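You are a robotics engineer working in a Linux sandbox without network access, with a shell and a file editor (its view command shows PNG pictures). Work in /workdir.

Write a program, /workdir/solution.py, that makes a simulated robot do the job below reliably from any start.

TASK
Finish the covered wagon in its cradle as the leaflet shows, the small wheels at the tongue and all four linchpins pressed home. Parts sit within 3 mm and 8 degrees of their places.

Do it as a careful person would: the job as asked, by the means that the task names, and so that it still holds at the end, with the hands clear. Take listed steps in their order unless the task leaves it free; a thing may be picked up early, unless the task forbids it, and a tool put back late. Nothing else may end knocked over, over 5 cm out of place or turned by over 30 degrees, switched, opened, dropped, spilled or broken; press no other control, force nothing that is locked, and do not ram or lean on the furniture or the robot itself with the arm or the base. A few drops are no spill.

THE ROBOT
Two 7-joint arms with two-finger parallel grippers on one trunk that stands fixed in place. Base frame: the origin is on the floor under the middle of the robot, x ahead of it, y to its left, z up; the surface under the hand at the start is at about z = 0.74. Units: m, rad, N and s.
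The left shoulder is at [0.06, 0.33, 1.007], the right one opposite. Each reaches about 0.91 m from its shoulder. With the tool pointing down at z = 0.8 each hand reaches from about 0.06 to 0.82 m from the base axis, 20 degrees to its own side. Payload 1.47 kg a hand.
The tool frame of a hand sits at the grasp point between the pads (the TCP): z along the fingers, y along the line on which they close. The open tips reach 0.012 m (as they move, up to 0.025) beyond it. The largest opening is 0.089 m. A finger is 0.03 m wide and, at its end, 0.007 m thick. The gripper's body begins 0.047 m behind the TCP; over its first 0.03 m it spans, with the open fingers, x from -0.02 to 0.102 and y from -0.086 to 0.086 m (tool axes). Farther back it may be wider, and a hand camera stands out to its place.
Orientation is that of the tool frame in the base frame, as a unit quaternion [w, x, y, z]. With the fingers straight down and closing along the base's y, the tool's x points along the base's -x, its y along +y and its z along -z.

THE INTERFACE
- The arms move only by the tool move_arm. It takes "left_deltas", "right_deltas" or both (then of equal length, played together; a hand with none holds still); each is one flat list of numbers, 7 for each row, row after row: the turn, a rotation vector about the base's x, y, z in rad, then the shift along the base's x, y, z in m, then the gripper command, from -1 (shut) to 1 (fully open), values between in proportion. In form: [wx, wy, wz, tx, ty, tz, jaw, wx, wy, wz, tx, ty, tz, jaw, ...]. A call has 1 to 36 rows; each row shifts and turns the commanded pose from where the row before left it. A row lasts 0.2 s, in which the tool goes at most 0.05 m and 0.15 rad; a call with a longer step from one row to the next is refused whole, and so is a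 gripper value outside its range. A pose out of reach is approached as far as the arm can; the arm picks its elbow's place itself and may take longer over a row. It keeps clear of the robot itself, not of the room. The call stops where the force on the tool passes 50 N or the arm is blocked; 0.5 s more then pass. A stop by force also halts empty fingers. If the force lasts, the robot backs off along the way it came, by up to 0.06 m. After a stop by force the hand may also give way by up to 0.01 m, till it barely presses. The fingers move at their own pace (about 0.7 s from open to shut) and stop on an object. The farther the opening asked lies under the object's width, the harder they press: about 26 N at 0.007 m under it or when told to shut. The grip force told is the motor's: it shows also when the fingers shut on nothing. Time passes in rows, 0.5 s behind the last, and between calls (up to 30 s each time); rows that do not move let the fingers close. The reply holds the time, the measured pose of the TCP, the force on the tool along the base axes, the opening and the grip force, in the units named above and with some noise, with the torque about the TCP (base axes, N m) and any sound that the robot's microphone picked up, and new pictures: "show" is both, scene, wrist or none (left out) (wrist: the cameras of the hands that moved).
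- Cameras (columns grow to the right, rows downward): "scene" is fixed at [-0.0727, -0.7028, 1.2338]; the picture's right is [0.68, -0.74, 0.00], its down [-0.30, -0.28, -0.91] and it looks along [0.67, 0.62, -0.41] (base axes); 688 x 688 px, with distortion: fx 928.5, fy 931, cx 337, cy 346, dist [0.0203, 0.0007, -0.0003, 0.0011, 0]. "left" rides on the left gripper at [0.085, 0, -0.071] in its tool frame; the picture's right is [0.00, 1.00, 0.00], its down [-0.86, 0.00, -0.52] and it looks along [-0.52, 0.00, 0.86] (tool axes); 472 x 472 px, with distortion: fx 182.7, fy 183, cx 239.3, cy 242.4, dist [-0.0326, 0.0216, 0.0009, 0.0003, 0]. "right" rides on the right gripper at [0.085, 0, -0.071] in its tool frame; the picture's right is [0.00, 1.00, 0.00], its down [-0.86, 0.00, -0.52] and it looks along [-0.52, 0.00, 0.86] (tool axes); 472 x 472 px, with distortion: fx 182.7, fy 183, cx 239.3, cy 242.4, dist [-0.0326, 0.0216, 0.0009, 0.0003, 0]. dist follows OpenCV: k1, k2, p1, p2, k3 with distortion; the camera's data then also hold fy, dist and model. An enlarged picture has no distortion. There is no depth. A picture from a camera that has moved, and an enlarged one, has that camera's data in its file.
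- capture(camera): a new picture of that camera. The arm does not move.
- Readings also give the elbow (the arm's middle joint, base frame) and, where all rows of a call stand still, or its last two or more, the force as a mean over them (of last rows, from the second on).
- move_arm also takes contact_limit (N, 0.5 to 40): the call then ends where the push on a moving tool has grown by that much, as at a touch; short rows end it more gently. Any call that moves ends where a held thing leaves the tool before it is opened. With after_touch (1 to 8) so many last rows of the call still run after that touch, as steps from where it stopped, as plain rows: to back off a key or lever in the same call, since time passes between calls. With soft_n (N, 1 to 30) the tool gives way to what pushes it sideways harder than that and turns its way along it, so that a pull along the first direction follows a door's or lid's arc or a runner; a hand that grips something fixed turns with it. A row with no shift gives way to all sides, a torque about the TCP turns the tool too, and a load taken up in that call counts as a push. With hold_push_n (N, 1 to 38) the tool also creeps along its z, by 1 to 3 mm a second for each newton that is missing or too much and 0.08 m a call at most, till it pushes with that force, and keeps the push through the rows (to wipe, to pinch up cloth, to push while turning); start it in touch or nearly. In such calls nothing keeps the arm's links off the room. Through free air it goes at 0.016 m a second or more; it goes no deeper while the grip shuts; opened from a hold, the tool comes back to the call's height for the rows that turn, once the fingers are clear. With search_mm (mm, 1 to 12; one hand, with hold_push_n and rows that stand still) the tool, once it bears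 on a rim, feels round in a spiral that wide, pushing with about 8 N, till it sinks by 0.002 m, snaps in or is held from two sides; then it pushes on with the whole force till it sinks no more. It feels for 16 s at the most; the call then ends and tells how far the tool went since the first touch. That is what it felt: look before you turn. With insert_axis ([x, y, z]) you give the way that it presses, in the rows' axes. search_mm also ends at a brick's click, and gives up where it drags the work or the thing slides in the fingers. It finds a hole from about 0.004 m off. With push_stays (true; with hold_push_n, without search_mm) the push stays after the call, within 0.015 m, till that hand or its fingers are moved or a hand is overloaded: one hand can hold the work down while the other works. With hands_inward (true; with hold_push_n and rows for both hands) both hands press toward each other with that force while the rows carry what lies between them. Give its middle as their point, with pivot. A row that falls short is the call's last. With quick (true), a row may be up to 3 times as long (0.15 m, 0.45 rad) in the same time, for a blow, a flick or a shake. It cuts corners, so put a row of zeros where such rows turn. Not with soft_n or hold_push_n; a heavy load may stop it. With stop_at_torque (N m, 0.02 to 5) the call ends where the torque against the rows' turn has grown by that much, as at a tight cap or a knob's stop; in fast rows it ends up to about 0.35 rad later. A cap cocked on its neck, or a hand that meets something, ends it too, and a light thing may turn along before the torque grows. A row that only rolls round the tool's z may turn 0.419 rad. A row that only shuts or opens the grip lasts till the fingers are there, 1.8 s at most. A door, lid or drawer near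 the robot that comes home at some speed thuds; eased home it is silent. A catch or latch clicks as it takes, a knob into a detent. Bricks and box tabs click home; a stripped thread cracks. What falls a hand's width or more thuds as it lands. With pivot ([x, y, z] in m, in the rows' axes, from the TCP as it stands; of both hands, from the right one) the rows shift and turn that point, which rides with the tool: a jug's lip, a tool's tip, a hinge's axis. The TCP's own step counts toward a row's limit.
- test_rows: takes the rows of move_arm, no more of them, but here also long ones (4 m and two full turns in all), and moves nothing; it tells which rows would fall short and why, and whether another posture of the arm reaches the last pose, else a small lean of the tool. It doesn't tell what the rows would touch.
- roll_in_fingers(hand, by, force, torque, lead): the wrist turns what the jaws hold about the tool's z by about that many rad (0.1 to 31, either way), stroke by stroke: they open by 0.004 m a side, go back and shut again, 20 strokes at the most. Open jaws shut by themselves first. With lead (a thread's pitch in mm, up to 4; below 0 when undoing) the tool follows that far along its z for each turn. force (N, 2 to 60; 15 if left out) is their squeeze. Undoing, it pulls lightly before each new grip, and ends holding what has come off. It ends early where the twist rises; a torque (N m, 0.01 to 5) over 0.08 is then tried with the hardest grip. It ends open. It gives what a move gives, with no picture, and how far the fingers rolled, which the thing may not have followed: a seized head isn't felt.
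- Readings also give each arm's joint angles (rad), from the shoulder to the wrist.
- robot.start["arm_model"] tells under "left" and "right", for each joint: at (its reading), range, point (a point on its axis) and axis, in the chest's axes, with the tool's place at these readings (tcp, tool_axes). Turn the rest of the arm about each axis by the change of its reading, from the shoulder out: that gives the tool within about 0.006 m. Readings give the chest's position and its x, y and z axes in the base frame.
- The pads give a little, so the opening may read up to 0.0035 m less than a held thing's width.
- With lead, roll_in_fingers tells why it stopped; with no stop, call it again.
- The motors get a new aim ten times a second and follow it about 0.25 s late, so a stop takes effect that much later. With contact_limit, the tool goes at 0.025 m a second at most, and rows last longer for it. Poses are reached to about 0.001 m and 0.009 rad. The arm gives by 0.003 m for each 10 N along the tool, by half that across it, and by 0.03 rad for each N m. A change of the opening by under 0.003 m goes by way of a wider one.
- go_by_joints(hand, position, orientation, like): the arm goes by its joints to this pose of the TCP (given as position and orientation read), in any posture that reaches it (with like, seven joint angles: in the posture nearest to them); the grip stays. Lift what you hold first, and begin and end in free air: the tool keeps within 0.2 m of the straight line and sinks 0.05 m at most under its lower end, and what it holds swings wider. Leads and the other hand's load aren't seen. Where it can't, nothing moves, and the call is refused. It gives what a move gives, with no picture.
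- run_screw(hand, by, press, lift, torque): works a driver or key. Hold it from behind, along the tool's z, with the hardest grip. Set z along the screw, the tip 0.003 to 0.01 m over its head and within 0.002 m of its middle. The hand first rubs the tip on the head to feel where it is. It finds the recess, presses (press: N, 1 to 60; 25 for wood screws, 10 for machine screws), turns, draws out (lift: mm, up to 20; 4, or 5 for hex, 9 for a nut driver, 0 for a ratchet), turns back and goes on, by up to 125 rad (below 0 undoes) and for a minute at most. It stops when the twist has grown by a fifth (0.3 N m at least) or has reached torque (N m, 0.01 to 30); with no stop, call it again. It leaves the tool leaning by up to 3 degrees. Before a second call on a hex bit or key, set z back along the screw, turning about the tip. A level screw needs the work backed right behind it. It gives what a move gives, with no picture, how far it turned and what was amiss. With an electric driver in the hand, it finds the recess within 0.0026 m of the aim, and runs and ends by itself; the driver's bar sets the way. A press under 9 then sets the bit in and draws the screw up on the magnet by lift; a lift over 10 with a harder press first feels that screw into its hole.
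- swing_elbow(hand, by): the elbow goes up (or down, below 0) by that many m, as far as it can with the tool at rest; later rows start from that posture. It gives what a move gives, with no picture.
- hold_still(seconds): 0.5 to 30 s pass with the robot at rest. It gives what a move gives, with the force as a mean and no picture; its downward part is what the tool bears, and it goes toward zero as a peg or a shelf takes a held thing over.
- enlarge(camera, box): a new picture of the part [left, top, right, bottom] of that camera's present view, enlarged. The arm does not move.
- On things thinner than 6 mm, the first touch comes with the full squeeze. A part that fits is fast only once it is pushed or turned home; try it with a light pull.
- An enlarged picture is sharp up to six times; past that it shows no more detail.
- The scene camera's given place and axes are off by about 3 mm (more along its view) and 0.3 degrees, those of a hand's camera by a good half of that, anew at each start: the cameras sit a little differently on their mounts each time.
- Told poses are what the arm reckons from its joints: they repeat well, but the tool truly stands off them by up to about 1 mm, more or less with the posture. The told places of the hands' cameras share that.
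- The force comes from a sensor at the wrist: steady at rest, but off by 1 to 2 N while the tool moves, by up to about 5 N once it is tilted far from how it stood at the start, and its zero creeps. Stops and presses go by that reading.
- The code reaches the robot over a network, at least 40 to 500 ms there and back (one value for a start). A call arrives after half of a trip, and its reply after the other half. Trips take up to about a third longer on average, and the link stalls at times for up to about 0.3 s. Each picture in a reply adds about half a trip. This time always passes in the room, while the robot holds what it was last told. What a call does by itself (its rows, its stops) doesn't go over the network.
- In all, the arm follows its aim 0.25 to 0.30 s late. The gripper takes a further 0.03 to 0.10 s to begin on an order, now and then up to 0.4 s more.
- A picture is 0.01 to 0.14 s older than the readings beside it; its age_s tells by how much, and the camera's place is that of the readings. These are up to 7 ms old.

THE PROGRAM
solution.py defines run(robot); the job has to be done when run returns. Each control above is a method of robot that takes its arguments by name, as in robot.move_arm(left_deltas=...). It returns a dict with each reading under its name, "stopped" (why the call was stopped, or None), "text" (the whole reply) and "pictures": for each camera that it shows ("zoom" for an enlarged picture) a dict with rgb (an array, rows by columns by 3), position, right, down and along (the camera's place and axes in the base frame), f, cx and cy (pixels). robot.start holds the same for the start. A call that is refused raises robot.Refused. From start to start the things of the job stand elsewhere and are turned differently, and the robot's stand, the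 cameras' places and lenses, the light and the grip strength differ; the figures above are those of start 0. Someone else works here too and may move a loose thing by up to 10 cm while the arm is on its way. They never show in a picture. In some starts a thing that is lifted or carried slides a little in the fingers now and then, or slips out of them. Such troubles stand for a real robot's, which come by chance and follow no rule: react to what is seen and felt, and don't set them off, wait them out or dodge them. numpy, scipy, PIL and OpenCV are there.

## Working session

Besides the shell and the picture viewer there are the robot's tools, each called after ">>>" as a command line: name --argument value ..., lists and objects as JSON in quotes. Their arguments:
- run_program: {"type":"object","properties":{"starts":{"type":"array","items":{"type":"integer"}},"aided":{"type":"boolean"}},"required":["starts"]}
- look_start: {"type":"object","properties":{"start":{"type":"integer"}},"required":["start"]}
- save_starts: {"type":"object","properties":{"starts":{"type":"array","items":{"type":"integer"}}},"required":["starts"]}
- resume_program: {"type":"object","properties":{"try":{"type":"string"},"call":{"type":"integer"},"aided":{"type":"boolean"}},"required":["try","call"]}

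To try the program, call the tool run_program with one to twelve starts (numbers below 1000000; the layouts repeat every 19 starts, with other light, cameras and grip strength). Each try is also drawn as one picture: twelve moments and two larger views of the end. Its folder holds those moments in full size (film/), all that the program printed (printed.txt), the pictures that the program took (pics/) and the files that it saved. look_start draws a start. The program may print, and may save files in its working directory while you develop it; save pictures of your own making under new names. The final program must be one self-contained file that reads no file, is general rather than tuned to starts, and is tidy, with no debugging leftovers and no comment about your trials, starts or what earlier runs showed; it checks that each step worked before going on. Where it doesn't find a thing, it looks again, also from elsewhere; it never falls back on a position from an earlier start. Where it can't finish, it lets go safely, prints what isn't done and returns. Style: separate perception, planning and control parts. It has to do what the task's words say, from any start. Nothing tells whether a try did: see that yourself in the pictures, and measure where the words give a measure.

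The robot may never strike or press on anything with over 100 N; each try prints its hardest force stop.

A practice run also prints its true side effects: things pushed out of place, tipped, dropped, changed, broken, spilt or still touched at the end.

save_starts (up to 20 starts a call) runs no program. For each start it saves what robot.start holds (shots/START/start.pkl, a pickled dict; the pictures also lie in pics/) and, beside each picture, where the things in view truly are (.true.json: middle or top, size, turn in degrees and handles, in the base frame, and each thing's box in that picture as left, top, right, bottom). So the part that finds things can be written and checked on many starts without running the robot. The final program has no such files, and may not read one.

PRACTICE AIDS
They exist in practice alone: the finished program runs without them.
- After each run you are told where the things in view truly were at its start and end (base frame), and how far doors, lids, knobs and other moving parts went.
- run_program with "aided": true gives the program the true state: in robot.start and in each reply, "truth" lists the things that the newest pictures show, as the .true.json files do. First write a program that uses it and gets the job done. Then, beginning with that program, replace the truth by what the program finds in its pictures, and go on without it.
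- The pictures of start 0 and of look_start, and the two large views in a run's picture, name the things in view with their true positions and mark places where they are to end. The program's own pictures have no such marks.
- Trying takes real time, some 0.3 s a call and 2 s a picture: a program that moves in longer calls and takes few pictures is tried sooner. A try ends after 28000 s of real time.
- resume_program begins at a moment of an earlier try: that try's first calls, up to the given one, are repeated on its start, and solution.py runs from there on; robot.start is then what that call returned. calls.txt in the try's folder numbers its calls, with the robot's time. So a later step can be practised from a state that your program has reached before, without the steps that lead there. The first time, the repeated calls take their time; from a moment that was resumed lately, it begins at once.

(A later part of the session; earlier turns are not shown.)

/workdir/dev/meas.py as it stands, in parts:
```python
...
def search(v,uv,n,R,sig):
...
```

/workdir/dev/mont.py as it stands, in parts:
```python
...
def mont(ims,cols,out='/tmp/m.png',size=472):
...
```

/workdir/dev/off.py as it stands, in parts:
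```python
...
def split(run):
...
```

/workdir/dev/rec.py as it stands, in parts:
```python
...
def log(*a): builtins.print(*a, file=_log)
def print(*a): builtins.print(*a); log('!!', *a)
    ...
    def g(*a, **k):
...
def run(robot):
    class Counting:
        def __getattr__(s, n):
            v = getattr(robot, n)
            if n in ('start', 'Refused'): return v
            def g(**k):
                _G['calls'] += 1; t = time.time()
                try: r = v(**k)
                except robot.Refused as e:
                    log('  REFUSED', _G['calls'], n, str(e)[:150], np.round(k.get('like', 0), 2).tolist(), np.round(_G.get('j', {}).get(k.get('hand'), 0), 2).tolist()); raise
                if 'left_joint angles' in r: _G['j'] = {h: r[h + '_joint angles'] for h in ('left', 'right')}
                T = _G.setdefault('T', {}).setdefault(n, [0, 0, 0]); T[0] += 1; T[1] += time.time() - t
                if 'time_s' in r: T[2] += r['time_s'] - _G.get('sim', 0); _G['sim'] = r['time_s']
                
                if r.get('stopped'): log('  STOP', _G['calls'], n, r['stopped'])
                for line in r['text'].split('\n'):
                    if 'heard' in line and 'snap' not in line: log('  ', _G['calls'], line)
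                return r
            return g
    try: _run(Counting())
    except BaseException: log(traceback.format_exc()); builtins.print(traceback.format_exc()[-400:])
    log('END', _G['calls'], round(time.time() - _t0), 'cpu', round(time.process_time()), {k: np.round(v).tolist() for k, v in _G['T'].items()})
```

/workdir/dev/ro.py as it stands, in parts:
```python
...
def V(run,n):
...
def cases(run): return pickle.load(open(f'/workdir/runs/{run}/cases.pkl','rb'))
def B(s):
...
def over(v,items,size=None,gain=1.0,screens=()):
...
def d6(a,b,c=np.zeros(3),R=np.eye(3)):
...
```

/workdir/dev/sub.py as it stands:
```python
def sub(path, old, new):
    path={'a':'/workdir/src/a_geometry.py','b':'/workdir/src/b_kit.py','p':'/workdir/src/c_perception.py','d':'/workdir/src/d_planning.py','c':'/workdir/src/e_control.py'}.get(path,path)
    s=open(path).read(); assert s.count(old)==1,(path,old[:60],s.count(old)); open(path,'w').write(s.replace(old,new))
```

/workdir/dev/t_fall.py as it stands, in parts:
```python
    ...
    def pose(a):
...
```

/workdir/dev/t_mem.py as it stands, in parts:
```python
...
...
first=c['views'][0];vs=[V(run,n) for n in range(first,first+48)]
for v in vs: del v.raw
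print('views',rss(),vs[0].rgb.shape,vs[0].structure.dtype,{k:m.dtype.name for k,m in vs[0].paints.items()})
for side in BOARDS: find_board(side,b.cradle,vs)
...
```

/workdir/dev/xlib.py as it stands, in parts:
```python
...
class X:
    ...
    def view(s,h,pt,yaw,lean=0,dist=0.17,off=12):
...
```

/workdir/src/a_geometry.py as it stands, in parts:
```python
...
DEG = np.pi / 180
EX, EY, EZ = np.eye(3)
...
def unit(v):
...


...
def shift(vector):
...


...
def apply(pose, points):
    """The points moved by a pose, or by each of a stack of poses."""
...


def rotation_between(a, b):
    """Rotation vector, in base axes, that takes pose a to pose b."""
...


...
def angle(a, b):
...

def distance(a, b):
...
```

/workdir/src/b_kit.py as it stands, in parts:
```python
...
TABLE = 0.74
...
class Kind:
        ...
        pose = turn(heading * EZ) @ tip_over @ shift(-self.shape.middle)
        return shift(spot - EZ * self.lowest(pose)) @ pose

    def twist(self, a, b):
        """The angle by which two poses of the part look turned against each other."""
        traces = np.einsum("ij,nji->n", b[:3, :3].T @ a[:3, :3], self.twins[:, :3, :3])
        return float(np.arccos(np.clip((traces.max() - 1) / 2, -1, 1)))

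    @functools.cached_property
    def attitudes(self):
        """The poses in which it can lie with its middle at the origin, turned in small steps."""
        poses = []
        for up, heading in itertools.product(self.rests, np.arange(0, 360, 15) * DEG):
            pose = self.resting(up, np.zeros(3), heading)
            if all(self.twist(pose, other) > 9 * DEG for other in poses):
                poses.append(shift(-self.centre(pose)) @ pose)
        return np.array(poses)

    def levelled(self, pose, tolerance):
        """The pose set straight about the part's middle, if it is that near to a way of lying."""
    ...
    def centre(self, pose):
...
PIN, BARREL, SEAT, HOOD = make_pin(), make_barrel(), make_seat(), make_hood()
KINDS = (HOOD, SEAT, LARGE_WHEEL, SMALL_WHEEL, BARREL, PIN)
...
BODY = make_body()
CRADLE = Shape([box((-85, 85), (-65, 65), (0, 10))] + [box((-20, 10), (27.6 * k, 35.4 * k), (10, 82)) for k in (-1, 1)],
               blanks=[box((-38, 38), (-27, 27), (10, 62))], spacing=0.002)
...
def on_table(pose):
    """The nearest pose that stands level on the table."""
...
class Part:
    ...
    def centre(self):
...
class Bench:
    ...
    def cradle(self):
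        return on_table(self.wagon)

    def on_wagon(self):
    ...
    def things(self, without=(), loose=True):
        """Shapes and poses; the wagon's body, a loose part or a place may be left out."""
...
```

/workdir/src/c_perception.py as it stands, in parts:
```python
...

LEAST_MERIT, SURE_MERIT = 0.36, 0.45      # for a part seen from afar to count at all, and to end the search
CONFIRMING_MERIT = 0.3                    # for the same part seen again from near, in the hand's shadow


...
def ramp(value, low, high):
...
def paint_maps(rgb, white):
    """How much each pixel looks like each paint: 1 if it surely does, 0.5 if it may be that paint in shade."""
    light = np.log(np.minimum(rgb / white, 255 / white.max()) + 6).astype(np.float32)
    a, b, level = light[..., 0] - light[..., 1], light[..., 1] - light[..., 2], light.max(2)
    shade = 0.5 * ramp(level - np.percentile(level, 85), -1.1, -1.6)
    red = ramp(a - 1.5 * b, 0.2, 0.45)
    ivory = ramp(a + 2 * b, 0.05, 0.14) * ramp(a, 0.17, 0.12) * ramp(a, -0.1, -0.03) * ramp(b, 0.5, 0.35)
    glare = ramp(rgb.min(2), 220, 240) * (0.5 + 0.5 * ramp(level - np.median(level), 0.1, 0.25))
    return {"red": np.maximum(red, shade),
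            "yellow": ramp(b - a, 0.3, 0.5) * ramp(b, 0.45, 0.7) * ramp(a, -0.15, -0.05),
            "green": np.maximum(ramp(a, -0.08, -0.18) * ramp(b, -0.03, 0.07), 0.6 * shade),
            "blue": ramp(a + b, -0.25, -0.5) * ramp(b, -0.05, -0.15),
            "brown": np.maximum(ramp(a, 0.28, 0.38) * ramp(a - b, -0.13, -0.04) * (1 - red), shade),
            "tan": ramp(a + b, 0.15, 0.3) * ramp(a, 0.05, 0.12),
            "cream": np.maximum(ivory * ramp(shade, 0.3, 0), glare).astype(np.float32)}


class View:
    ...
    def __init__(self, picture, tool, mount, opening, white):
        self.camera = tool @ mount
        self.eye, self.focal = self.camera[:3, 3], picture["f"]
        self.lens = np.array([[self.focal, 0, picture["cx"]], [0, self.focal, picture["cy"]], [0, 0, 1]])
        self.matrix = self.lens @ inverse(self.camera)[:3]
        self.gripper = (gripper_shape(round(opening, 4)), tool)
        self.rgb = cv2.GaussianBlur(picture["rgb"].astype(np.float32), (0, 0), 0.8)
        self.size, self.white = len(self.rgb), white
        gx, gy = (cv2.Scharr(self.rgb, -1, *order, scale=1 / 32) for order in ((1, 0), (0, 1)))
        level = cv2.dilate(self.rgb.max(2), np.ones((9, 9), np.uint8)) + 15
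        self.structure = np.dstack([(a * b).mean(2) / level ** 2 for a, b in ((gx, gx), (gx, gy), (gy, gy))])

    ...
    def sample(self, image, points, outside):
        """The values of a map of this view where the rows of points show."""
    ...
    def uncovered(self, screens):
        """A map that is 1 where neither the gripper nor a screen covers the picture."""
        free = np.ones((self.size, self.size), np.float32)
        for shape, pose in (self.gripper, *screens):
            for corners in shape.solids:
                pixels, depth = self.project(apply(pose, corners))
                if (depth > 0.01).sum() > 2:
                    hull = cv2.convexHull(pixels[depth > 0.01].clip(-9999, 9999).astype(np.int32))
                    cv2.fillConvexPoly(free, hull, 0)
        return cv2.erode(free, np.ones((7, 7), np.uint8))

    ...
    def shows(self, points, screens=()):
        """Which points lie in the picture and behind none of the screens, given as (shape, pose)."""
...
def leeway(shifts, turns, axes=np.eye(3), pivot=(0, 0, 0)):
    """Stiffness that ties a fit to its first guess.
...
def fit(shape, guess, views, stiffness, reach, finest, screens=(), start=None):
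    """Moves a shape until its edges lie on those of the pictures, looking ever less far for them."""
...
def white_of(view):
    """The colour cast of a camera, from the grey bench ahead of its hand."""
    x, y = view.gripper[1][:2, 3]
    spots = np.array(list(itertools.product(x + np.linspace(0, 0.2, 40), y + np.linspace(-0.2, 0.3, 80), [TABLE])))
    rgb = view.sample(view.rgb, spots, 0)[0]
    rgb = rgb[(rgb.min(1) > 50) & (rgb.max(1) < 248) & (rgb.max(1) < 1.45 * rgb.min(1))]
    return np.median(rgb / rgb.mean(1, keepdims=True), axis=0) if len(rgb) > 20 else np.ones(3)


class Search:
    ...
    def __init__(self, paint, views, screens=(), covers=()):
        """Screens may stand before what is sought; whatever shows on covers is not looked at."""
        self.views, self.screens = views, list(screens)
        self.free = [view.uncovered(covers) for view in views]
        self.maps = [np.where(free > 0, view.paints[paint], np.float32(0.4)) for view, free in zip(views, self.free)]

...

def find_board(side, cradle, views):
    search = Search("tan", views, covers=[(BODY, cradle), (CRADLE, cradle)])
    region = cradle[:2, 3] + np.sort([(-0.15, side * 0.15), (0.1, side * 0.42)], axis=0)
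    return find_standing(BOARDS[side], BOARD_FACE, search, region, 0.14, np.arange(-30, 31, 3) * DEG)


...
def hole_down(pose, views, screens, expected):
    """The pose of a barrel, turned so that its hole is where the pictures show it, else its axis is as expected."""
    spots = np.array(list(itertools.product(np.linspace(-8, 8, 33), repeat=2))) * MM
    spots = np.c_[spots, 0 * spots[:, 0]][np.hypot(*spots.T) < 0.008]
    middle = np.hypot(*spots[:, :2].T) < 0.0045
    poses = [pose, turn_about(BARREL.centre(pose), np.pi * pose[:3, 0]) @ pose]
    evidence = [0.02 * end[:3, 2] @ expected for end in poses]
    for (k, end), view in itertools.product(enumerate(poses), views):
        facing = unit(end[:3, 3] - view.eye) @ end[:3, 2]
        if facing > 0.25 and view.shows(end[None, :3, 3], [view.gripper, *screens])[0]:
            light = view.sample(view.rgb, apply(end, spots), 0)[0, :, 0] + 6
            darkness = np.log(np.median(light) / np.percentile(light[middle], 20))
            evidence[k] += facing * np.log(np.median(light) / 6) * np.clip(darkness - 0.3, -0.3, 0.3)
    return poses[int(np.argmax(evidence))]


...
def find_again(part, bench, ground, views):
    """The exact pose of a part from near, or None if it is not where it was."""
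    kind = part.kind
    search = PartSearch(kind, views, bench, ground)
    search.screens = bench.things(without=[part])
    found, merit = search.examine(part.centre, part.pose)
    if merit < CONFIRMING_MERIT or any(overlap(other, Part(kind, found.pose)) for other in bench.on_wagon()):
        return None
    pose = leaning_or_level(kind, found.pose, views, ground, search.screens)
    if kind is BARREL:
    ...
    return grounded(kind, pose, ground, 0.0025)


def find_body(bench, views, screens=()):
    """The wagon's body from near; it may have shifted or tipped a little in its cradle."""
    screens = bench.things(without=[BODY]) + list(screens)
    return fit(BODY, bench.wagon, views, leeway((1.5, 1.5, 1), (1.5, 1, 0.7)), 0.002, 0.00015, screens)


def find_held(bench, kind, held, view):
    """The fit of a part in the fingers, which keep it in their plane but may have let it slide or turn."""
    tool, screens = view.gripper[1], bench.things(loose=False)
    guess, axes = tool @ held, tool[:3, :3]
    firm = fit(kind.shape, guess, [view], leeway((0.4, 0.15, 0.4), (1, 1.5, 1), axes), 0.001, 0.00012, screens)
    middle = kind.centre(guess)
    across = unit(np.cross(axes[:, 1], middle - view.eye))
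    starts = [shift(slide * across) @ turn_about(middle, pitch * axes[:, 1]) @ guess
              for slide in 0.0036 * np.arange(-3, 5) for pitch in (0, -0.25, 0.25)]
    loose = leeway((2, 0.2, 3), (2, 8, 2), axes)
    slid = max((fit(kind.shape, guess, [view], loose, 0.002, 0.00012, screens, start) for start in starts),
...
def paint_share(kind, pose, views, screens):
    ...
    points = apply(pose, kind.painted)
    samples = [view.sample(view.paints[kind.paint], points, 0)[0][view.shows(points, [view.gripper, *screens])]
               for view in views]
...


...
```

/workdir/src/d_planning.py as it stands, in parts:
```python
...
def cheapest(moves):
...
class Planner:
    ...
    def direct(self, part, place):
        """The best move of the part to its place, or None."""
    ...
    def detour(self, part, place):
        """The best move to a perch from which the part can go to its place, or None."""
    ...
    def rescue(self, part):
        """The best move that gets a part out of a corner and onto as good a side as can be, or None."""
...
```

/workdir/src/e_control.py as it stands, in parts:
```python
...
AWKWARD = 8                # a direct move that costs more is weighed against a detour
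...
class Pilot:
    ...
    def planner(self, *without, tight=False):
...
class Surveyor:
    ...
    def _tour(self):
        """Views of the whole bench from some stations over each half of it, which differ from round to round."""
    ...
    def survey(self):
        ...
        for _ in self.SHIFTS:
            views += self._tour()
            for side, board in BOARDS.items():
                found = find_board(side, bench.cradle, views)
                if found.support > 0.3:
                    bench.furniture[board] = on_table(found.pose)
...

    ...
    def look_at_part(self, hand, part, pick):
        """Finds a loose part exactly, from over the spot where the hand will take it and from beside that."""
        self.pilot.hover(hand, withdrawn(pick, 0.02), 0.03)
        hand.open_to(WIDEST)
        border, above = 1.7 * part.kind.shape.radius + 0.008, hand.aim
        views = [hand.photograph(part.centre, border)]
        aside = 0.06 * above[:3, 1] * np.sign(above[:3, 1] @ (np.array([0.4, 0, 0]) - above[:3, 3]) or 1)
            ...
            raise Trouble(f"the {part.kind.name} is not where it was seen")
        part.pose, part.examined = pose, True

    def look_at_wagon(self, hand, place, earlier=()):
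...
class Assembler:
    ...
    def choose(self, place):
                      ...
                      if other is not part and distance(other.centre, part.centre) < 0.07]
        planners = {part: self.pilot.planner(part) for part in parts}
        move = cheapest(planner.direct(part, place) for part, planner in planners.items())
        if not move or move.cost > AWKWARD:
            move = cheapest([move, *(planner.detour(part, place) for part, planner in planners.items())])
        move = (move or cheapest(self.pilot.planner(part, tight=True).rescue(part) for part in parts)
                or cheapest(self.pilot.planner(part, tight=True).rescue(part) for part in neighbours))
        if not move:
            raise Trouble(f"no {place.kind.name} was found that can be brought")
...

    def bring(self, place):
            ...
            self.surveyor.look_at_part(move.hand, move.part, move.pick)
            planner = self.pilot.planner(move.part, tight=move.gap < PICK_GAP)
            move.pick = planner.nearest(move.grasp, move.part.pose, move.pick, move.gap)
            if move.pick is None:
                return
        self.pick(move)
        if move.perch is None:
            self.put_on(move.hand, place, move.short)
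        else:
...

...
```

View /tmp/m.png

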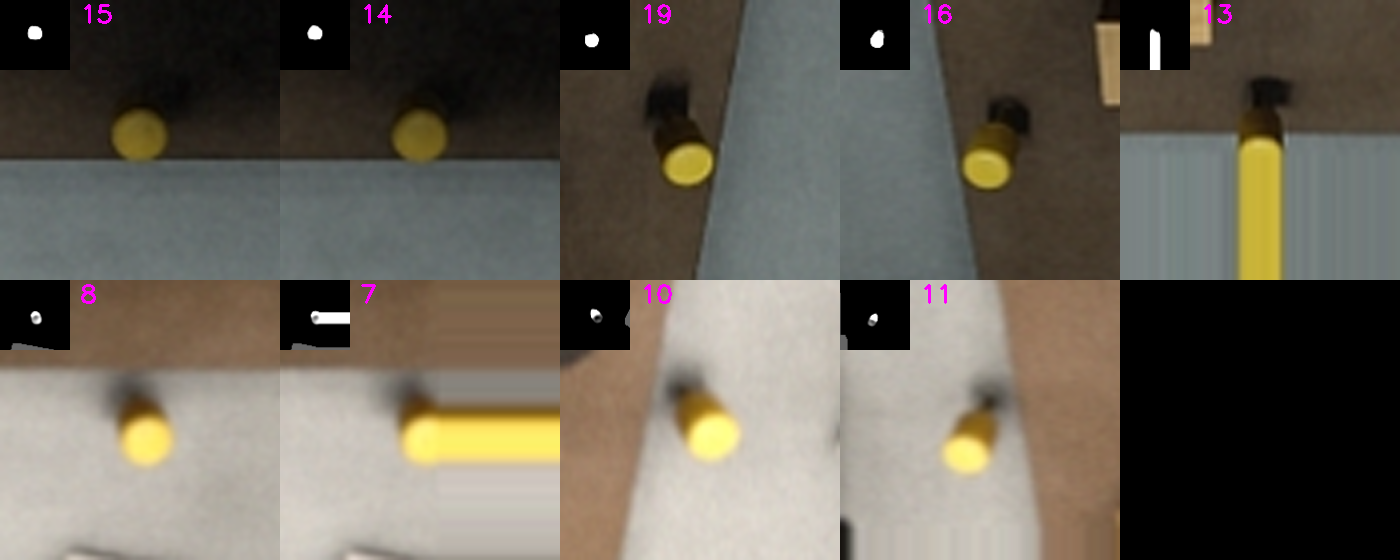

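```bash
cd /workdir/dev; export OMP_NUM_THREADS=1 OPENBLAS_NUM_THREADS=1; python3 - <<'E'
from sub import sub
sub('p','''LEAST_MERIT, SURE_MERIT = 0.36, 0.45      # for a part seen from afar to count at all, and to end the search
CONFIRMING_MERIT = 0.3                    # for the same part seen again from near, in the hand's shadow
''','''LEAST_MERIT, SURE_MERIT = 0.3, 0.45      # for a part to count as seen, and for the search for it to end
''')
sub('p','merit < CONFIRMING_MERIT','merit < LEAST_MERIT')
sub('p','''        self.rgb = cv2.GaussianBlur(picture["rgb"].astype(np.float32), (0, 0), 0.8)
        self.size, self.white = len(self.rgb), white
        gx, gy = (cv2.Scharr(self.rgb, -1, *order, scale=1 / 32) for order in ((1, 0), (0, 1)))
        level = cv2.dilate(self.rgb.max(2), np.ones((9, 9), np.uint8)) + 15
''','''        self.raw, self.size, self.white = picture["rgb"], len(picture["rgb"]), white
        rgb = self.smoothed()
        gx, gy = (cv2.Scharr(rgb, -1, *order, scale=1 / 32) for order in ((1, 0), (0, 1)))
        level = cv2.dilate(rgb.max(2), np.ones((9, 9), np.uint8)) + 15
''')
sub('p','''    @functools.cached_property
    def paints(self):
        return paint_maps(self.rgb, self.white)
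''','''    def smoothed(self):
        return cv2.GaussianBlur(self.raw.astype(np.float32), (0, 0), 0.8)

    @functools.cached_property
    def _paints(self):
        return {name: np.uint8(250 * share + 0.5) for name, share in paint_maps(self.smoothed(), self.white).items()}

    def paint(self, name):
        """A map (0 to 1) of how much each pixel looks like this paint."""
        return self._paints[name] / np.float32(250)
''')
sub('p','free = np.ones((self.size, self.size), np.float32)','free = np.ones((self.size, self.size), np.uint8)')
sub('p','rgb = view.sample(view.rgb, spots, 0)[0]','rgb = view.sample(view.smoothed(), spots, 0)[0]')
sub('p','view.paints[paint], np','view.paint(paint), np')
sub('p','view.sample(view.rgb, apply(end','view.sample(view.smoothed(), apply(end')
sub('p','view.paints[kind.paint]','view.paint(kind.paint)')
sub('p','''np.maximum(ivory * ramp(shade, 0.3, 0), glare).astype(np.float32)}''','''np.maximum(ivory * ramp(shade, 0.3, 0), glare)}''')
sub('c','''        planners = {part: self.pilot.planner(part) for part in parts}
        move = cheapest(planner.direct(part, place) for part, planner in planners.items())
        if not move or move.cost > AWKWARD:
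            move = cheapest([move, *(planner.detour(part, place) for part, planner in planners.items())])
        move = (move or cheapest(self.pilot.planner(part, tight=True).rescue(part) for part in parts)
                or cheapest(self.pilot.planner(part, tight=True).rescue(part) for part in neighbours))
''','''        planner = self.pilot.planner
        move = cheapest(planner(part).direct(part, place) for part in parts)
        if not move or move.cost > AWKWARD:
            move = cheapest([move, *(planner(part).detour(part, place) for part in parts)])
        move = (move or cheapest(planner(part, tight=True).rescue(part) for part in parts)
                or cheapest(planner(part, tight=True).rescue(part) for part in neighbours))
''')
sub('t_mem.py','''for v in vs: del v.raw
print('views',rss(),vs[0].rgb.shape,vs[0].structure.dtype,{k:m.dtype.name for k,m in vs[0].paints.items()})''','''print('views',rss(),vs[0].raw.dtype,vs[0].paint('red').dtype)''')
sub('rec.py',"'cpu', round(time.process_time()),","'cpu', round(time.process_time()), 'MB', __import__('resource').getrusage(0).ru_maxrss // 1024,")
E
python3 t_mem.py 019_start104 > /tmp/o2 & 
python3 - <<'E'
from ro import *
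ims=[]
for run,vv in (('019_start102',[[23],[23,25],[27]]),('019_start100',[[126]])):
  for c in cases(run):
    if c['f']=='body' and c['views'] in vv:
        b=B(c['bench']);v=V(run,c['views'][-1]);ims.append(over(v,[(BODY,b.cradle,(0,255,0)),(BODY,c['out'],(255,0,0))],472,1.3))
for c in cases('019_start100'):
    if c['f']=='again' and c['views']==[123,124]:
        b=B(c['bench']);p=b.loose[c['part']]
        for n in c['views']: ims.append(over(V('019_start100',n),[(p.kind.shape,p.pose,(0,255,0)),(p.kind.shape,c['out'],(255,0,0))],472,1.0))
mont(ims,3)
E
wait; cat /tmp/o2; grep -n -B2 -A7 "again \[123, 124\]" ../runs/019_start100/log.txt | cut -c1-250; sed -n 4,9p ../runs/019_start102/log.txt | cut -c1-200
```

```text
start (89, 98)
views (261, 261) uint8 float32
boards (407, 407)
16 (471, 498) 24s ho76 se73 ba68 li66 ba63 li61 la61 sm57 li55 la55 sm51 []
32 (481, 522) 62s ho77 se74 li72 li70 ba69 ba68 la60 sm59 la58 sm58 li54 li41 [array([ 64., 259.,  23.])]
48 (481, 522) 88s ho78 li73 se73 ba69 ba68 li68 la60 la60 sm58 sm56 li53 li47 [array([ 64., 258.,  23.])]
128-  mounted seat 122 s0.45 p0.83 L380 [-0.3  0.4 -0.7][-0.1 -0.4 -0.0]
129-hood [call 599, 1296s] right c1.3 short0 lean-8 cant4 cam-48 held [0.0 0.0 3.9] at [  70.2 -387.8   35.8]
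130:  again [123, 124] m0.56 [-14.5 -44.3  -6.6][-2.7 -7.1 -6.4] low-0.8 tw10
131-  held 125 s0.23 L956 [0.2 0.0 0.4][-0.1 -3.3  0.1]
132-  body [126] s0.09 L548 [ 0.4  0.3 -0.4][ 0.4 -0.1  0.4] #616
133-!! hood: the wagon does not show clearly
134-  STOP 619 move_arm stopped in row 22 (right hand): the force on the tool changed by as much as was asked; the commanded pose now lies on the row's line, as far along as the tool got
135-  body [127, 128, 129, 130] s0.57 L5404 [ 0.6  0.7 -0.4][-0.0  0.0  0.5] #633
136-  mounted left front wheel 127 s0.48 p0.65 L756 [-0.1 -2.6 -0.5][-0.1 -0.0 -0.2]
137-  mounted left rear wheel 127 s0.54 p0.75 L1006 [-0.0 -1.5 -0.8][-0.1  0.3 -0.0]
PARTS 4 19 li[-148  235   14]t0 se[-180  329   18]t0 li[  7 235  25]t0 ba[-166   22   14]t0 ba[108 239  14]t0 li[ -90 -314   23]t0 la[ 22 177  37]t90 ho[-181 -143   30]t0 sm[-68 177  32]t90 la[  24 -1
left front wheel [call 43, 179s] right c0.7 short14 lean0 cant-0 cam90 held [ 4.0  0.0 16.7] at [ -65.9 -147.3   28.4]
  again [20, 21] m0.77 [0.1 0.8 2.3][-0.0  0.0 -0.9] low7.8 tw1
  held 22 s0.51 L503 [-0.4  0.1 -0.2][-0.0 -0.0 -0.0]
  body [23] s0.31 L518 [-0.3  0.1 -0.3][ 4.9 -0.2  0.1] #58
  held 24 s0.35 L450 [-0.0 -0.0 -0.0][ 0.0 -0.1  0.0]
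```

View /tmp/m.png

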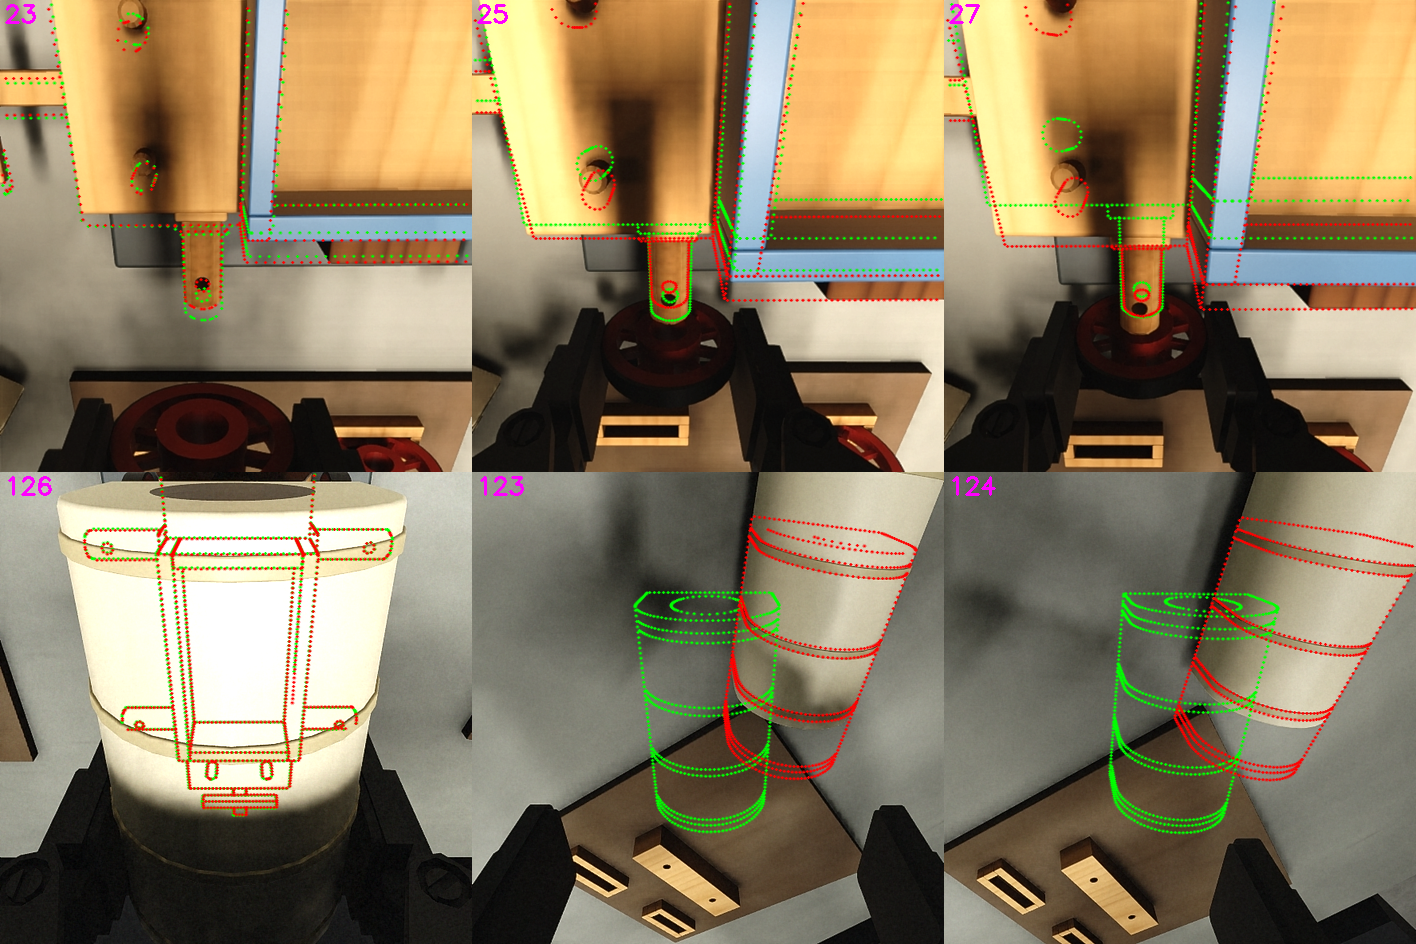

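```bash
cd /workdir/dev; export OMP_NUM_THREADS=1 OPENBLAS_NUM_THREADS=1; cat > t_ref.py <<'E'
from ro import *
import time
def job(run):
    c=[c for c in cases(run) if c['f']=='parts'][0];b=B(c['bench']);vs=[V(run,n) for n in c['views']]
    p=b.cradle[:3,3];T=shift((round(p[0]/0.05)*0.05,round((p[1]-0.015)/0.05)*0.05+0.015,TABLE))
    o=f"{run[4:]:9s} first {d6(b.cradle,T)}";t=time.time()
    span=apply(b.cradle,BODY.corners)
    vs=[v for v in vs if v.shows(span).mean()>0.3]
    fs=[fit(BODY,shift((x,y,0))@b.cradle,vs,leeway((4,4,0.7),(0.2,0.2,2)),0.003,0.0004,[(CRADLE,b.cradle)]) for x,y in ((0,0),(0.004,0),(-0.004,0),(0,0.004),(0,-0.004))]
    f=max(fs,key=lambda f:f.support)
    return o+f" n{len(vs)} s{f.support:.2f} {d6(f.pose,T)} spread {max(distance(g.pose[:3,3],f.pose[:3,3]) for g in fs)*1e3:.1f} first{distance(fs[0].pose[:3,3],f.pose[:3,3])*1e3:.1f} {time.time()-t:.0f}s"
if __name__=='__main__':
    from multiprocessing import Pool
    runs=sorted(d.split('/')[-1] for d in glob.glob('/workdir/runs/0*') if d.split('/')[-1]>='015')
    np.set_printoptions(precision=1,floatmode='fixed')
    for o in Pool(2).imap(job,runs): print(o,flush=True)
E
timeout 550 python3 t_ref.py
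```

```text
start25   first [ 0.5 -0.3  0.0][ 0.0  0.0 -0.0] n8 s0.48 [ 0.9 -0.1  0.5][ 0.0 -0.3 -0.2] spread 0.0 first0.0 2s
start27   first [-1.0 -1.1  0.0][ 0.0  0.0 -0.1] n8 s0.51 [-0.6  0.2  0.4][ 0.2 -0.1  0.1] spread 0.0 first0.0 2s
start42   first [-0.8 -1.0  0.0][0.0 0.0 0.0] n8 s0.43 [ 0.3 -0.9  0.0][-0.3 -0.5  0.2] spread 0.0 first0.0 2s
start10   first [-0.1 -0.5  0.0][ 0.0  0.0 -0.1] n8 s0.54 [-0.3  0.1 -0.2][-0.1 -0.1  0.0] spread 0.0 first0.0 2s
start11   first [ 0.4 -0.4  0.0][0.0 0.0 0.0] n8 s0.44 [ 0.8 -0.1 -0.1][-0.0 -0.1  0.2] spread 0.0 first0.0 2s
start17   first [ 1.0 -0.9  0.0][0.0 0.0 0.1] n8 s0.42 [ 1.2 -0.4 -1.3][ 0.1  0.1 -0.0] spread 0.0 first0.0 2s
start1    first [ 0.3 -1.2  0.0][ 0.0  0.0 -0.2] n8 s0.39 [ 0.7 -0.8 -0.2][-0.3 -0.2 -0.2] spread 0.0 first0.0 2s
start16   first [-0.5  0.0  0.0][ 0.0  0.0 -0.2] n8 s0.35 [ 0.1 -0.1  0.1][-0.1  0.4 -0.1] spread 0.0 first0.0 2s
start2    first [1.0 0.1 0.0][0.0 0.0 0.1] n8 s0.50 [ 0.6  1.1 -0.0][ 0.3 -0.0 -0.0] spread 0.0 first0.0 2s
start14   first [ 1.2 -0.9  0.0][ 0.0  0.0 -0.2] n8 s0.41 [ 0.3 -0.1 -0.4][-0.1  0.3  0.0] spread 0.0 first0.0 2s
start15   first [ 0.8 -1.5  0.0][ 0.0  0.0 -0.2] n8 s0.48 [ 0.3 -0.7 -0.9][-0.0  0.0 -0.1] spread 0.0 first0.0 2s
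start18   first [0.5 0.1 0.0][ 0.0  0.0 -0.2] n8 s0.45 [ 0.6  0.9 -0.6][-0.1 -0.3 -0.0] spread 0.0 first0.0 2s
start2    first [0.8 0.4 0.0][ 0.0  0.0 -0.0] n8 s0.51 [0.6 0.9 0.1][ 0.2 -0.1  0.0] spread 0.0 first0.0 2s
start100  first [-1.5 -0.4  0.0][ 0.0  0.0 -0.4] n8 s0.43 [0.3 0.0 0.5][-0.3 -0.2 -0.1] spread 0.0 first0.0 2s
start101  first [ 1.2 -1.0  0.0][ 0.0  0.0 -0.0] n8 s0.49 [ 0.3 -0.2 -0.6][0.0 0.0 0.0] spread 0.0 first0.0 2s
start102  first [ 0.0 -2.6  0.0][ 0.0  0.0 -0.2] n8 s0.42 [-0.3 -0.2  0.4][-0.0 -0.2  0.1] spread 2.6 first0.1 2s
start103  first [ 2.7 -1.1  0.0][ 0.0  0.0 -0.2] n8 s0.36 [-0.1 -0.2 -0.1][0.0 0.2 0.1] spread 0.0 first0.0 2s
start104  first [ 0.6 -0.8  0.0][ 0.0  0.0 -0.1] n8 s0.48 [-0.5  0.2  0.2][ 0.2 -0.0 -0.1] spread 0.0 first0.0 2s
start105  first [ 1.6 -0.6  0.0][ 0.0  0.0 -0.2] n8 s0.44 [ 0.6  0.4 -0.0][ 0.2 -0.1 -0.1] spread 0.0 first0.0 2s
start106  first [ 0.5 -0.4  0.0][ 0.0  0.0 -0.2] n8 s0.45 [ 0.2 -0.3  0.2][-0.1 -0.1 -0.0] spread 0.0 first0.0 2s
start107  first [ 2.4 -1.3  0.0][ 0.0  0.0 -0.2] n8 s0.39 [ 2.0  0.5 -0.1][0.1 0.4 0.0] spread 0.0 first0.0 2s
start108  first [-0.3 -1.1  0.0][ 0.0  0.0 -0.0] n8 s0.56 [-0.2 -0.4 -0.7][0.0 0.1 0.0] spread 0.0 first0.0 2s
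start109  first [ 1.4 -0.2  0.0][ 0.0  0.0 -0.1] n8 s0.47 [ 0.3 -0.6 -0.3][-0.2 -0.1 -0.1] spread 0.0 first0.0 1s
```

```bash
cd /workdir/dev; export OMP_NUM_THREADS=1 OPENBLAS_NUM_THREADS=1; python3 - <<'E'
from sub import sub
sub('p','''    screens = bench.things(without=[BODY]) + list(screens)
    return fit(BODY, bench.wagon, views, leeway((1.5, 1.5, 1), (1.5, 1, 0.7)), 0.002, 0.00015, screens)
''','''    screens = bench.things(without=[BODY]) + list(screens)

    def fitted(guess):
        found = fit(BODY, guess, views, leeway((1.5, 1.5, 1), (1.5, 1, 0.7)), 0.002, 0.00015, screens)
        found.support *= ramp(angle(found.pose[:3, 2], EZ), 7 * DEG, 4 * DEG)      # the cradle stops it tipping
        return found

    tracked = fitted(bench.wagon)
    if tracked.support > 0.4:
        return tracked
    afresh = max((fitted(shift(0.0025 * step) @ bench.cradle) for step in (0 * EX, EX, -EX, EY, -EY)),
                 key=lambda found: found.support)
    return afresh if afresh.support > 1.15 * tracked.support + 0.03 else tracked
''')
sub('p','''def find_board(side''','''def refine_wagon(cradle, views):
    """The pose of the untouched wagon, made exact in those views that show a good part of it."""
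    views = [view for view in views if view.shows(apply(cradle, BODY.corners)).mean() > 0.3]
    return on_table(fit(BODY, cradle, views, leeway((4, 4, 0.7), (0.2, 0.2, 2)), 0.003, 0.0004, [(CRADLE, cradle)]).pose)


def find_board(side''')
sub('b','''        return on_table(self.wagon)
''','''        """The cradle stands level under the body's floor, also when that has tipped."""
        return on_table(self.wagon @ shift(0.062 * EZ))
''')
sub('c','''            views += self._tour()
''','''            views += self._tour()
            if not self.rounds:
                bench.wagon = refine_wagon(bench.cradle, views)
''')
sub('c','''        """Finds a loose part exactly, from over the spot where the hand will take it and from beside that."""
''','''        """Finds a loose part exactly, from over the spot where the hand will take it and from beside that.

        A part that lies well off the spot counts as examined only after a look from its new place.
        """
''')
sub('c','''        part.pose, part.examined = pose, True
''','''        part.pose, part.examined = pose, distance(part.kind.centre(pose), part.centre) < 0.008
''')
sub('c','''            if move.pick is None:
                return
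''','''            if move.pick is None or not move.part.examined:
                return
''')
E
cat > t_body.py <<'E'
from ro import *
def job(run):
    o=[];n=0;cs=cases(run);first=[c for c in cs if c['f']=='parts'][0];C=B(first['bench']).cradle
    for c in cs:
        if c['f']=='body':
            b=B(c['bench']);vs=[V(run,k) for k in c['views']];n+=1
            f=find_body(b,vs,[(KINDS[i].shape,p) for i,p in c['screens']])
            if distance(apply(f.pose,0.06*EZ),apply(c['out'],0.06*EZ))>0.0004 or np.linalg.norm(rotation_between(f.pose,c['out']))>0.5*DEG:
                o.append(f"{run[4:]} {c['views']} s{f.support:.2f} new {d6(f.pose,C,0.06*EZ)} old {d6(c['out'],C,0.06*EZ)}")
    return o+[f'{run} {n}']
if __name__=='__main__':
    from multiprocessing import Pool
    np.set_printoptions(precision=1,floatmode='fixed')
    runs=sys.argv[1:] or sorted(d.split('/')[-1] for d in glob.glob('/workdir/runs/0*') if d.split('/')[-1]>='017')
    for o in Pool(2).imap(job,runs):
        for l in o: print(l,flush=True)
E
timeout 570 python3 t_body.py
```

```text
start1 [126] s0.54 new [0.1 0.9 0.1][-0.2  0.1 -0.1] old [ 0.2  0.8 -0.7][-0.2 -0.2 -0.0]
017_start1 50
017_start16 50
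017_start2 45
018_start14 41
018_start15 42
start18 [115] s0.52 new [ 0.3  1.5 -1.1][ 0.5 -0.9 -0.3] old [ 0.3  2.1 -1.5][ 1.3 -1.0 -0.6]
018_start18 42
018_start2 43
019_start100 44
019_start101 41
start102 [23] s0.62 new [-0.3  3.1 -1.6][ 0.4 -0.2  0.2] old [-0.3  0.1 -0.3][ 4.9 -0.2  0.1]
start102 [23, 25] s0.49 new [-0.4  3.2 -0.7][ 0.2 -0.1  0.2] old [-0.5  1.5 -0.1][8.8 0.1 0.1]
start102 [27] s0.63 new [-0.3  2.8 -1.7][ 0.4  0.3 -0.9] old [-0.5  1.5 -0.3][10.5  0.4 -0.0]
start102 [29] s0.58 new [-0.4  2.9 -1.6][ 0.6  0.3 -0.9] old [-0.6  1.3 -0.3][ 9.5  0.5 -0.7]
start102 [31] s0.62 new [-0.4  2.9 -1.8][ 0.5  0.3 -1.0] old [-0.8  1.9 -0.1][10.9  0.7 -0.0]
start102 [33] s0.61 new [-0.3  2.7 -1.7][ 0.7  0.3 -1.0] old [-0.5  1.1  0.4][ 8.9  0.1 -0.8]
start102 [35] s0.64 new [-0.4  2.8 -1.4][ 0.9  0.4 -0.9] old [-0.8  1.8  0.6][11.1  0.5  0.0]
start102 [37] s0.58 new [-0.4  2.7 -1.8][ 0.8  0.6 -0.9] old [-0.8  1.3  0.5][ 9.4  0.7 -0.6]
start102 [39] s0.59 new [-0.4  2.9 -1.5][ 0.4  0.3 -0.9] old [-0.8  1.9  0.5][10.1  0.6 -0.2]
start102 [146, 148] s0.53 new [-7.9  3.0 -0.5][-0.7  0.9  0.2] old [-2.8  3.0 -0.4][-0.0  1.2  0.3]
019_start102 52
019_start103 41
019_start104 0
019_start105 0
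019_start106 47
019_start107 41
019_start108 41
019_start109 41
```

```bash
cd /workdir/runs; grep -A28 "^seat" 019_start106/log.txt | cut -c1-260 | awk '/^ [0-9]/{n=split($0,a," "); s=$0; sub(/.*(False|True)/,"",s); print "   feed", (index($0,"True")?"True":"False"), s; next} {print}'; python3 - <<'E'
import re,glob,collections
S=collections.defaultdict(list)
for f in sorted(glob.glob('/workdir/runs/01[2-9]*/log.txt')):
    cur=None
    for l in open(f):
        m=re.match(r'([a-z ]+) \[call',l)
        if m: cur=[m[1].split()[-1],0,f.split('/')[-2][4:]]
        if ' False lean' in l: cur[1]+=1
        if ' True lean' in l: S[cur[0]].append((cur[1],cur[2],re.search(r'True (lean\S+)',l)[1]))
for k,v in S.items(): print(k,len(v),[x for x in v if x[0]])
E
```

```text
seat [call 515, 1193s] left c0.3 short0 lean-15 cant-0 cam-74 held [-0.3  0.0 13.7] at [-66.2 267.1  27.0]
  again [94, 95] m0.71 [-1.2  1.4  0.0][ 0.0 -0.0 -0.3] low9.0 tw0
  held 96 s0.47 L398 [-0.2 -0.0  0.9][-0.3  0.1 -0.0]
  body [97] s0.51 L713 [-0.7 -0.4 -0.8][0.1 0.1 0.2] #531
  held 98 s0.43 L398 [-0.1 -0.0  0.3][0.2 0.1 0.1]
  body [97, 99] s0.36 L1019 [-0.6 -0.0 -0.6][-0.1  0.4  0.4] #534
   feed False  lean-16 cant0 cam0 off [ 0.3 -0.3  6.9]
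  held 100 s0.51 L398 [-0.3 -0.1  0.4][0.5 0.4 0.5]
  body [101] s0.50 L490 [-0.5 -0.2 -0.6][0.1 0.4 0.2] #545
   feed False  lean-16 cant0 cam1 off [ 0.1 -0.6  6.4]
  held 102 s0.52 L399 [-0.2 -0.1  0.2][0.2 0.1 0.2]
  body [103] s0.49 L486 [-0.4 -0.2 -0.4][-0.1  0.4  0.2] #556
   feed False  lean-16 cant1 cam1 off [0.1 0.1 6.5]
  held 104 s0.52 L399 [-0.1  0.0  0.1][0.3 0.2 0.2]
  body [105] s0.51 L485 [-0.5 -0.3 -0.6][0.0 0.2 0.2] #566
   feed False  lean-16 cant1 cam1 off [ 0.0 -0.6  6.6]
  held 106 s0.50 L379 [-0.1 -0.0  0.2][0.3 0.2 0.3]
  body [107] s0.46 L483 [-0.8 -0.1 -0.5][-0.1  0.2  0.3] #578
   feed False  lean-16 cant1 cam1 off [0.1 0.5 6.5]
  held 108 s0.53 L386 [-0.2 -0.0  0.2][-0.1  0.2 -0.2]
  body [109] s0.51 L486 [-0.5 -0.2 -0.7][-0.0  0.3  0.1] #590
   feed False  lean-17 cant1 cam1 off [-0.2  0.4  6.3]
  held 110 s0.53 L384 [-0.1 -0.0  0.1][-0.1  0.0 -0.1]
  body [111] s0.44 L480 [-0.5 -0.0 -0.4][-0.1  0.2  0.2] #603
   feed True  lean-17 cant1 cam1 off [-0.1 -0.1 -0.0]
  body [112] s0.59 L541 [-0.8 -0.5 -0.4][-0.0  0.3  0.3] #617
  mounted seat 112 s0.41 p0.89 L379 [-0.7 -0.0 -0.9][ 0.0 -0.6  0.7]
hood [call 617, 1359s] right c0.9 short0 lean0 cant-0 cam-106 held [0.0 0.0 3.9] at [ 194.3 -293.7   30.0]
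  again [113, 114] m0.80 [-0.3  1.0  0.0][-0.0 -0.0 -0.1] low0.0 tw0
wheel 110 [(1, 'start27', 'lean0'), (1, 'start27', 'lean14'), (3, 'start42', 'lean0'), (3, 'start42', 'lean-3'), (1, 'start1', 'lean1'), (1, 'start15', 'lean-7')]
linchpin 111 []
barrel 53 []
seat 25 [(1, 'start9', 'lean-2'), (2, 'start2', 'lean-8'), (6, 'start106', 'lean-17')]
hood 24 []
```

```bash
cd /workdir/dev; export OMP_NUM_THREADS=1 OPENBLAS_NUM_THREADS=1; grep -A10 "^hood" ../runs/019_start102/log.txt | cut -c1-220; cat > t_bias.py <<'E'
from ro import *
def job(run):
    o=[];prev=None
    for c in cases(run):
        if c['f']=='again': prev=None
        if c['f']=='held' and prev is None:
            prev=1;b=B(c['bench']);kind=KINDS[c['kind']];v=V(run,c['views'][0]);T=v.gripper[1];g=T@c['held']
            if distance(kind.centre(g),kind.centre(c['out']))>0.002: continue
            ray=unit(kind.centre(g)-v.eye);ax=np.c_[np.cross(T[:3,1],ray),T[:3,1],ray]
            P=c['out']
            for _ in range(2): f=fit(kind.shape,P,[v],leeway((1,0.3,3),(1,1.5,1),T[:3,:3]),0.0006,0.00012,b.things(loose=False));P=f.pose
            o.append((kind.name,run[4:],c['views'][0],(kind.centre(P)-kind.centre(g))@ray*1e3,f.support))
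    return o
if __name__=='__main__':
    from multiprocessing import Pool
    runs=sorted(d.split('/')[-1] for d in glob.glob('/workdir/runs/0*') if d.split('/')[-1]>='012')
    R=sum(Pool(2).map(job,runs),[])
    for k in KINDS:
        d=np.array([r[3] for r in R if r[0]==k.name]);print(k.name,len(d),np.percentile(d,[5,25,50,75,95]),np.mean([r[4] for r in R if r[0]==k.name]).round(2))
    print([(r[1][5:],r[2],round(float(r[3]),1)) for r in R if r[0]=='seat'])
E
timeout 500 python3 t_bias.py; python3 - <<'E'
from ro import *
ims=[]
for run,n in (('019_start106',96),('018_start2',96)):
  for c in cases(run):
    if c['f']=='held' and c['views']==[n]:
        v=V(run,n);ims.append(over(v,[(SEAT.shape,c['out'],(255,0,0))],700,1.7))
mont(ims,2,size=700)
E
```

```text
hood [call 724, 1726s] right c1.5 short0 lean15 cant0 cam-123 held [1.3 0.0 8.1] at [-179.5 -144.6   30.0]
  again [143, 144] m0.67 [ 0.6 -0.5  0.0][ 0.0 -0.0  0.3] low0.0 tw0
  held 145 s0.36 L883 [0.0 0.0 1.6][-0.2  0.7  0.2]
  body [146] s0.58 L204 [-2.8  3.1 -0.6][0.4 0.8 0.3] #742
  held 147 s0.38 L885 [-0.2  0.0  0.1][0.2 0.1 0.1]
  body [146, 148] s0.37 L407 [-2.8  3.0 -0.4][-0.0  1.2  0.3] #745
 10.5:-0.1/0.3a0.7 9.1:-0.1/0.2a0.5 8.2:-0.3/0.2a0.5 6.6:-0.1/0.2a0.6 5.9:0.3/0.1 5.4:2.0/1.1 1.8:-0.7/1.8 1.5:-0.5/0.9 -0.2:-0.2/0.2 True lean13 cant0 cam0 off [ 0.8 -0.0 -0.2]
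  body [149] s0.42 L300 [-2.6  2.7 -2.4][ 0.1 -0.8  0.1] #760
  mounted hood 149 s0.49 p0.68 L840 [ 2.3  0.2 -0.1][0.2 0.5 0.1]
  body [150, 151, 152, 153] s0.40 L2912 [-0.8  2.3 -2.1][-0.6 -0.0  0.1] #771
  mounted left front wheel 150 s0.45 p0.69 L747 [ 0.2 -2.2 -0.5][ 0.2 -0.0 -0.0]
hood 28 [-0.83 -0.04  0.13  0.38  0.88] 0.39
seat 27 [-0.74  0.35  0.77  1.24  2.14] 0.48
large wheel 52 [-1.14 -0.73 -0.4  -0.13  0.27] 0.5
small wheel 55 [-1.17 -0.73 -0.35 -0.02  0.46] 0.52
barrel 53 [-1.38 -0.79 -0.24  0.08  1.06] 0.46
linchpin 117 [-0.67  0.23  0.64  0.96  1.65] 0.51
[('9', 96, -1.9), ('19', 96, -0.4), ('31', 125, 0.1), ('32', 127, -0.9), ('22', 96, 0.3), ('26', 119, 0.5), ('25', 127, 0.6), ('42', 124, 1.4), ('42', 127, 0.8), ('10', 172, 1.2), ('17', 176, 0.1), ('1', 175, -0.4), ('16', 162, 1.3), ('16', 188, 1.1), ('16', 214, 1.0), ('14', 96, 0.7), ('15', 98, 1.2), ('18', 118, 1.2), ('2', 96, 2.5), ('100', 118, 1.3), ('101', 99, 1.2), ('102', 138, 0.6), ('103', 96, 1.5), ('106', 96, 2.4), ('107', 99, 0.4), ('108', 99, 0.9), ('109', 96, 0.7)]
```

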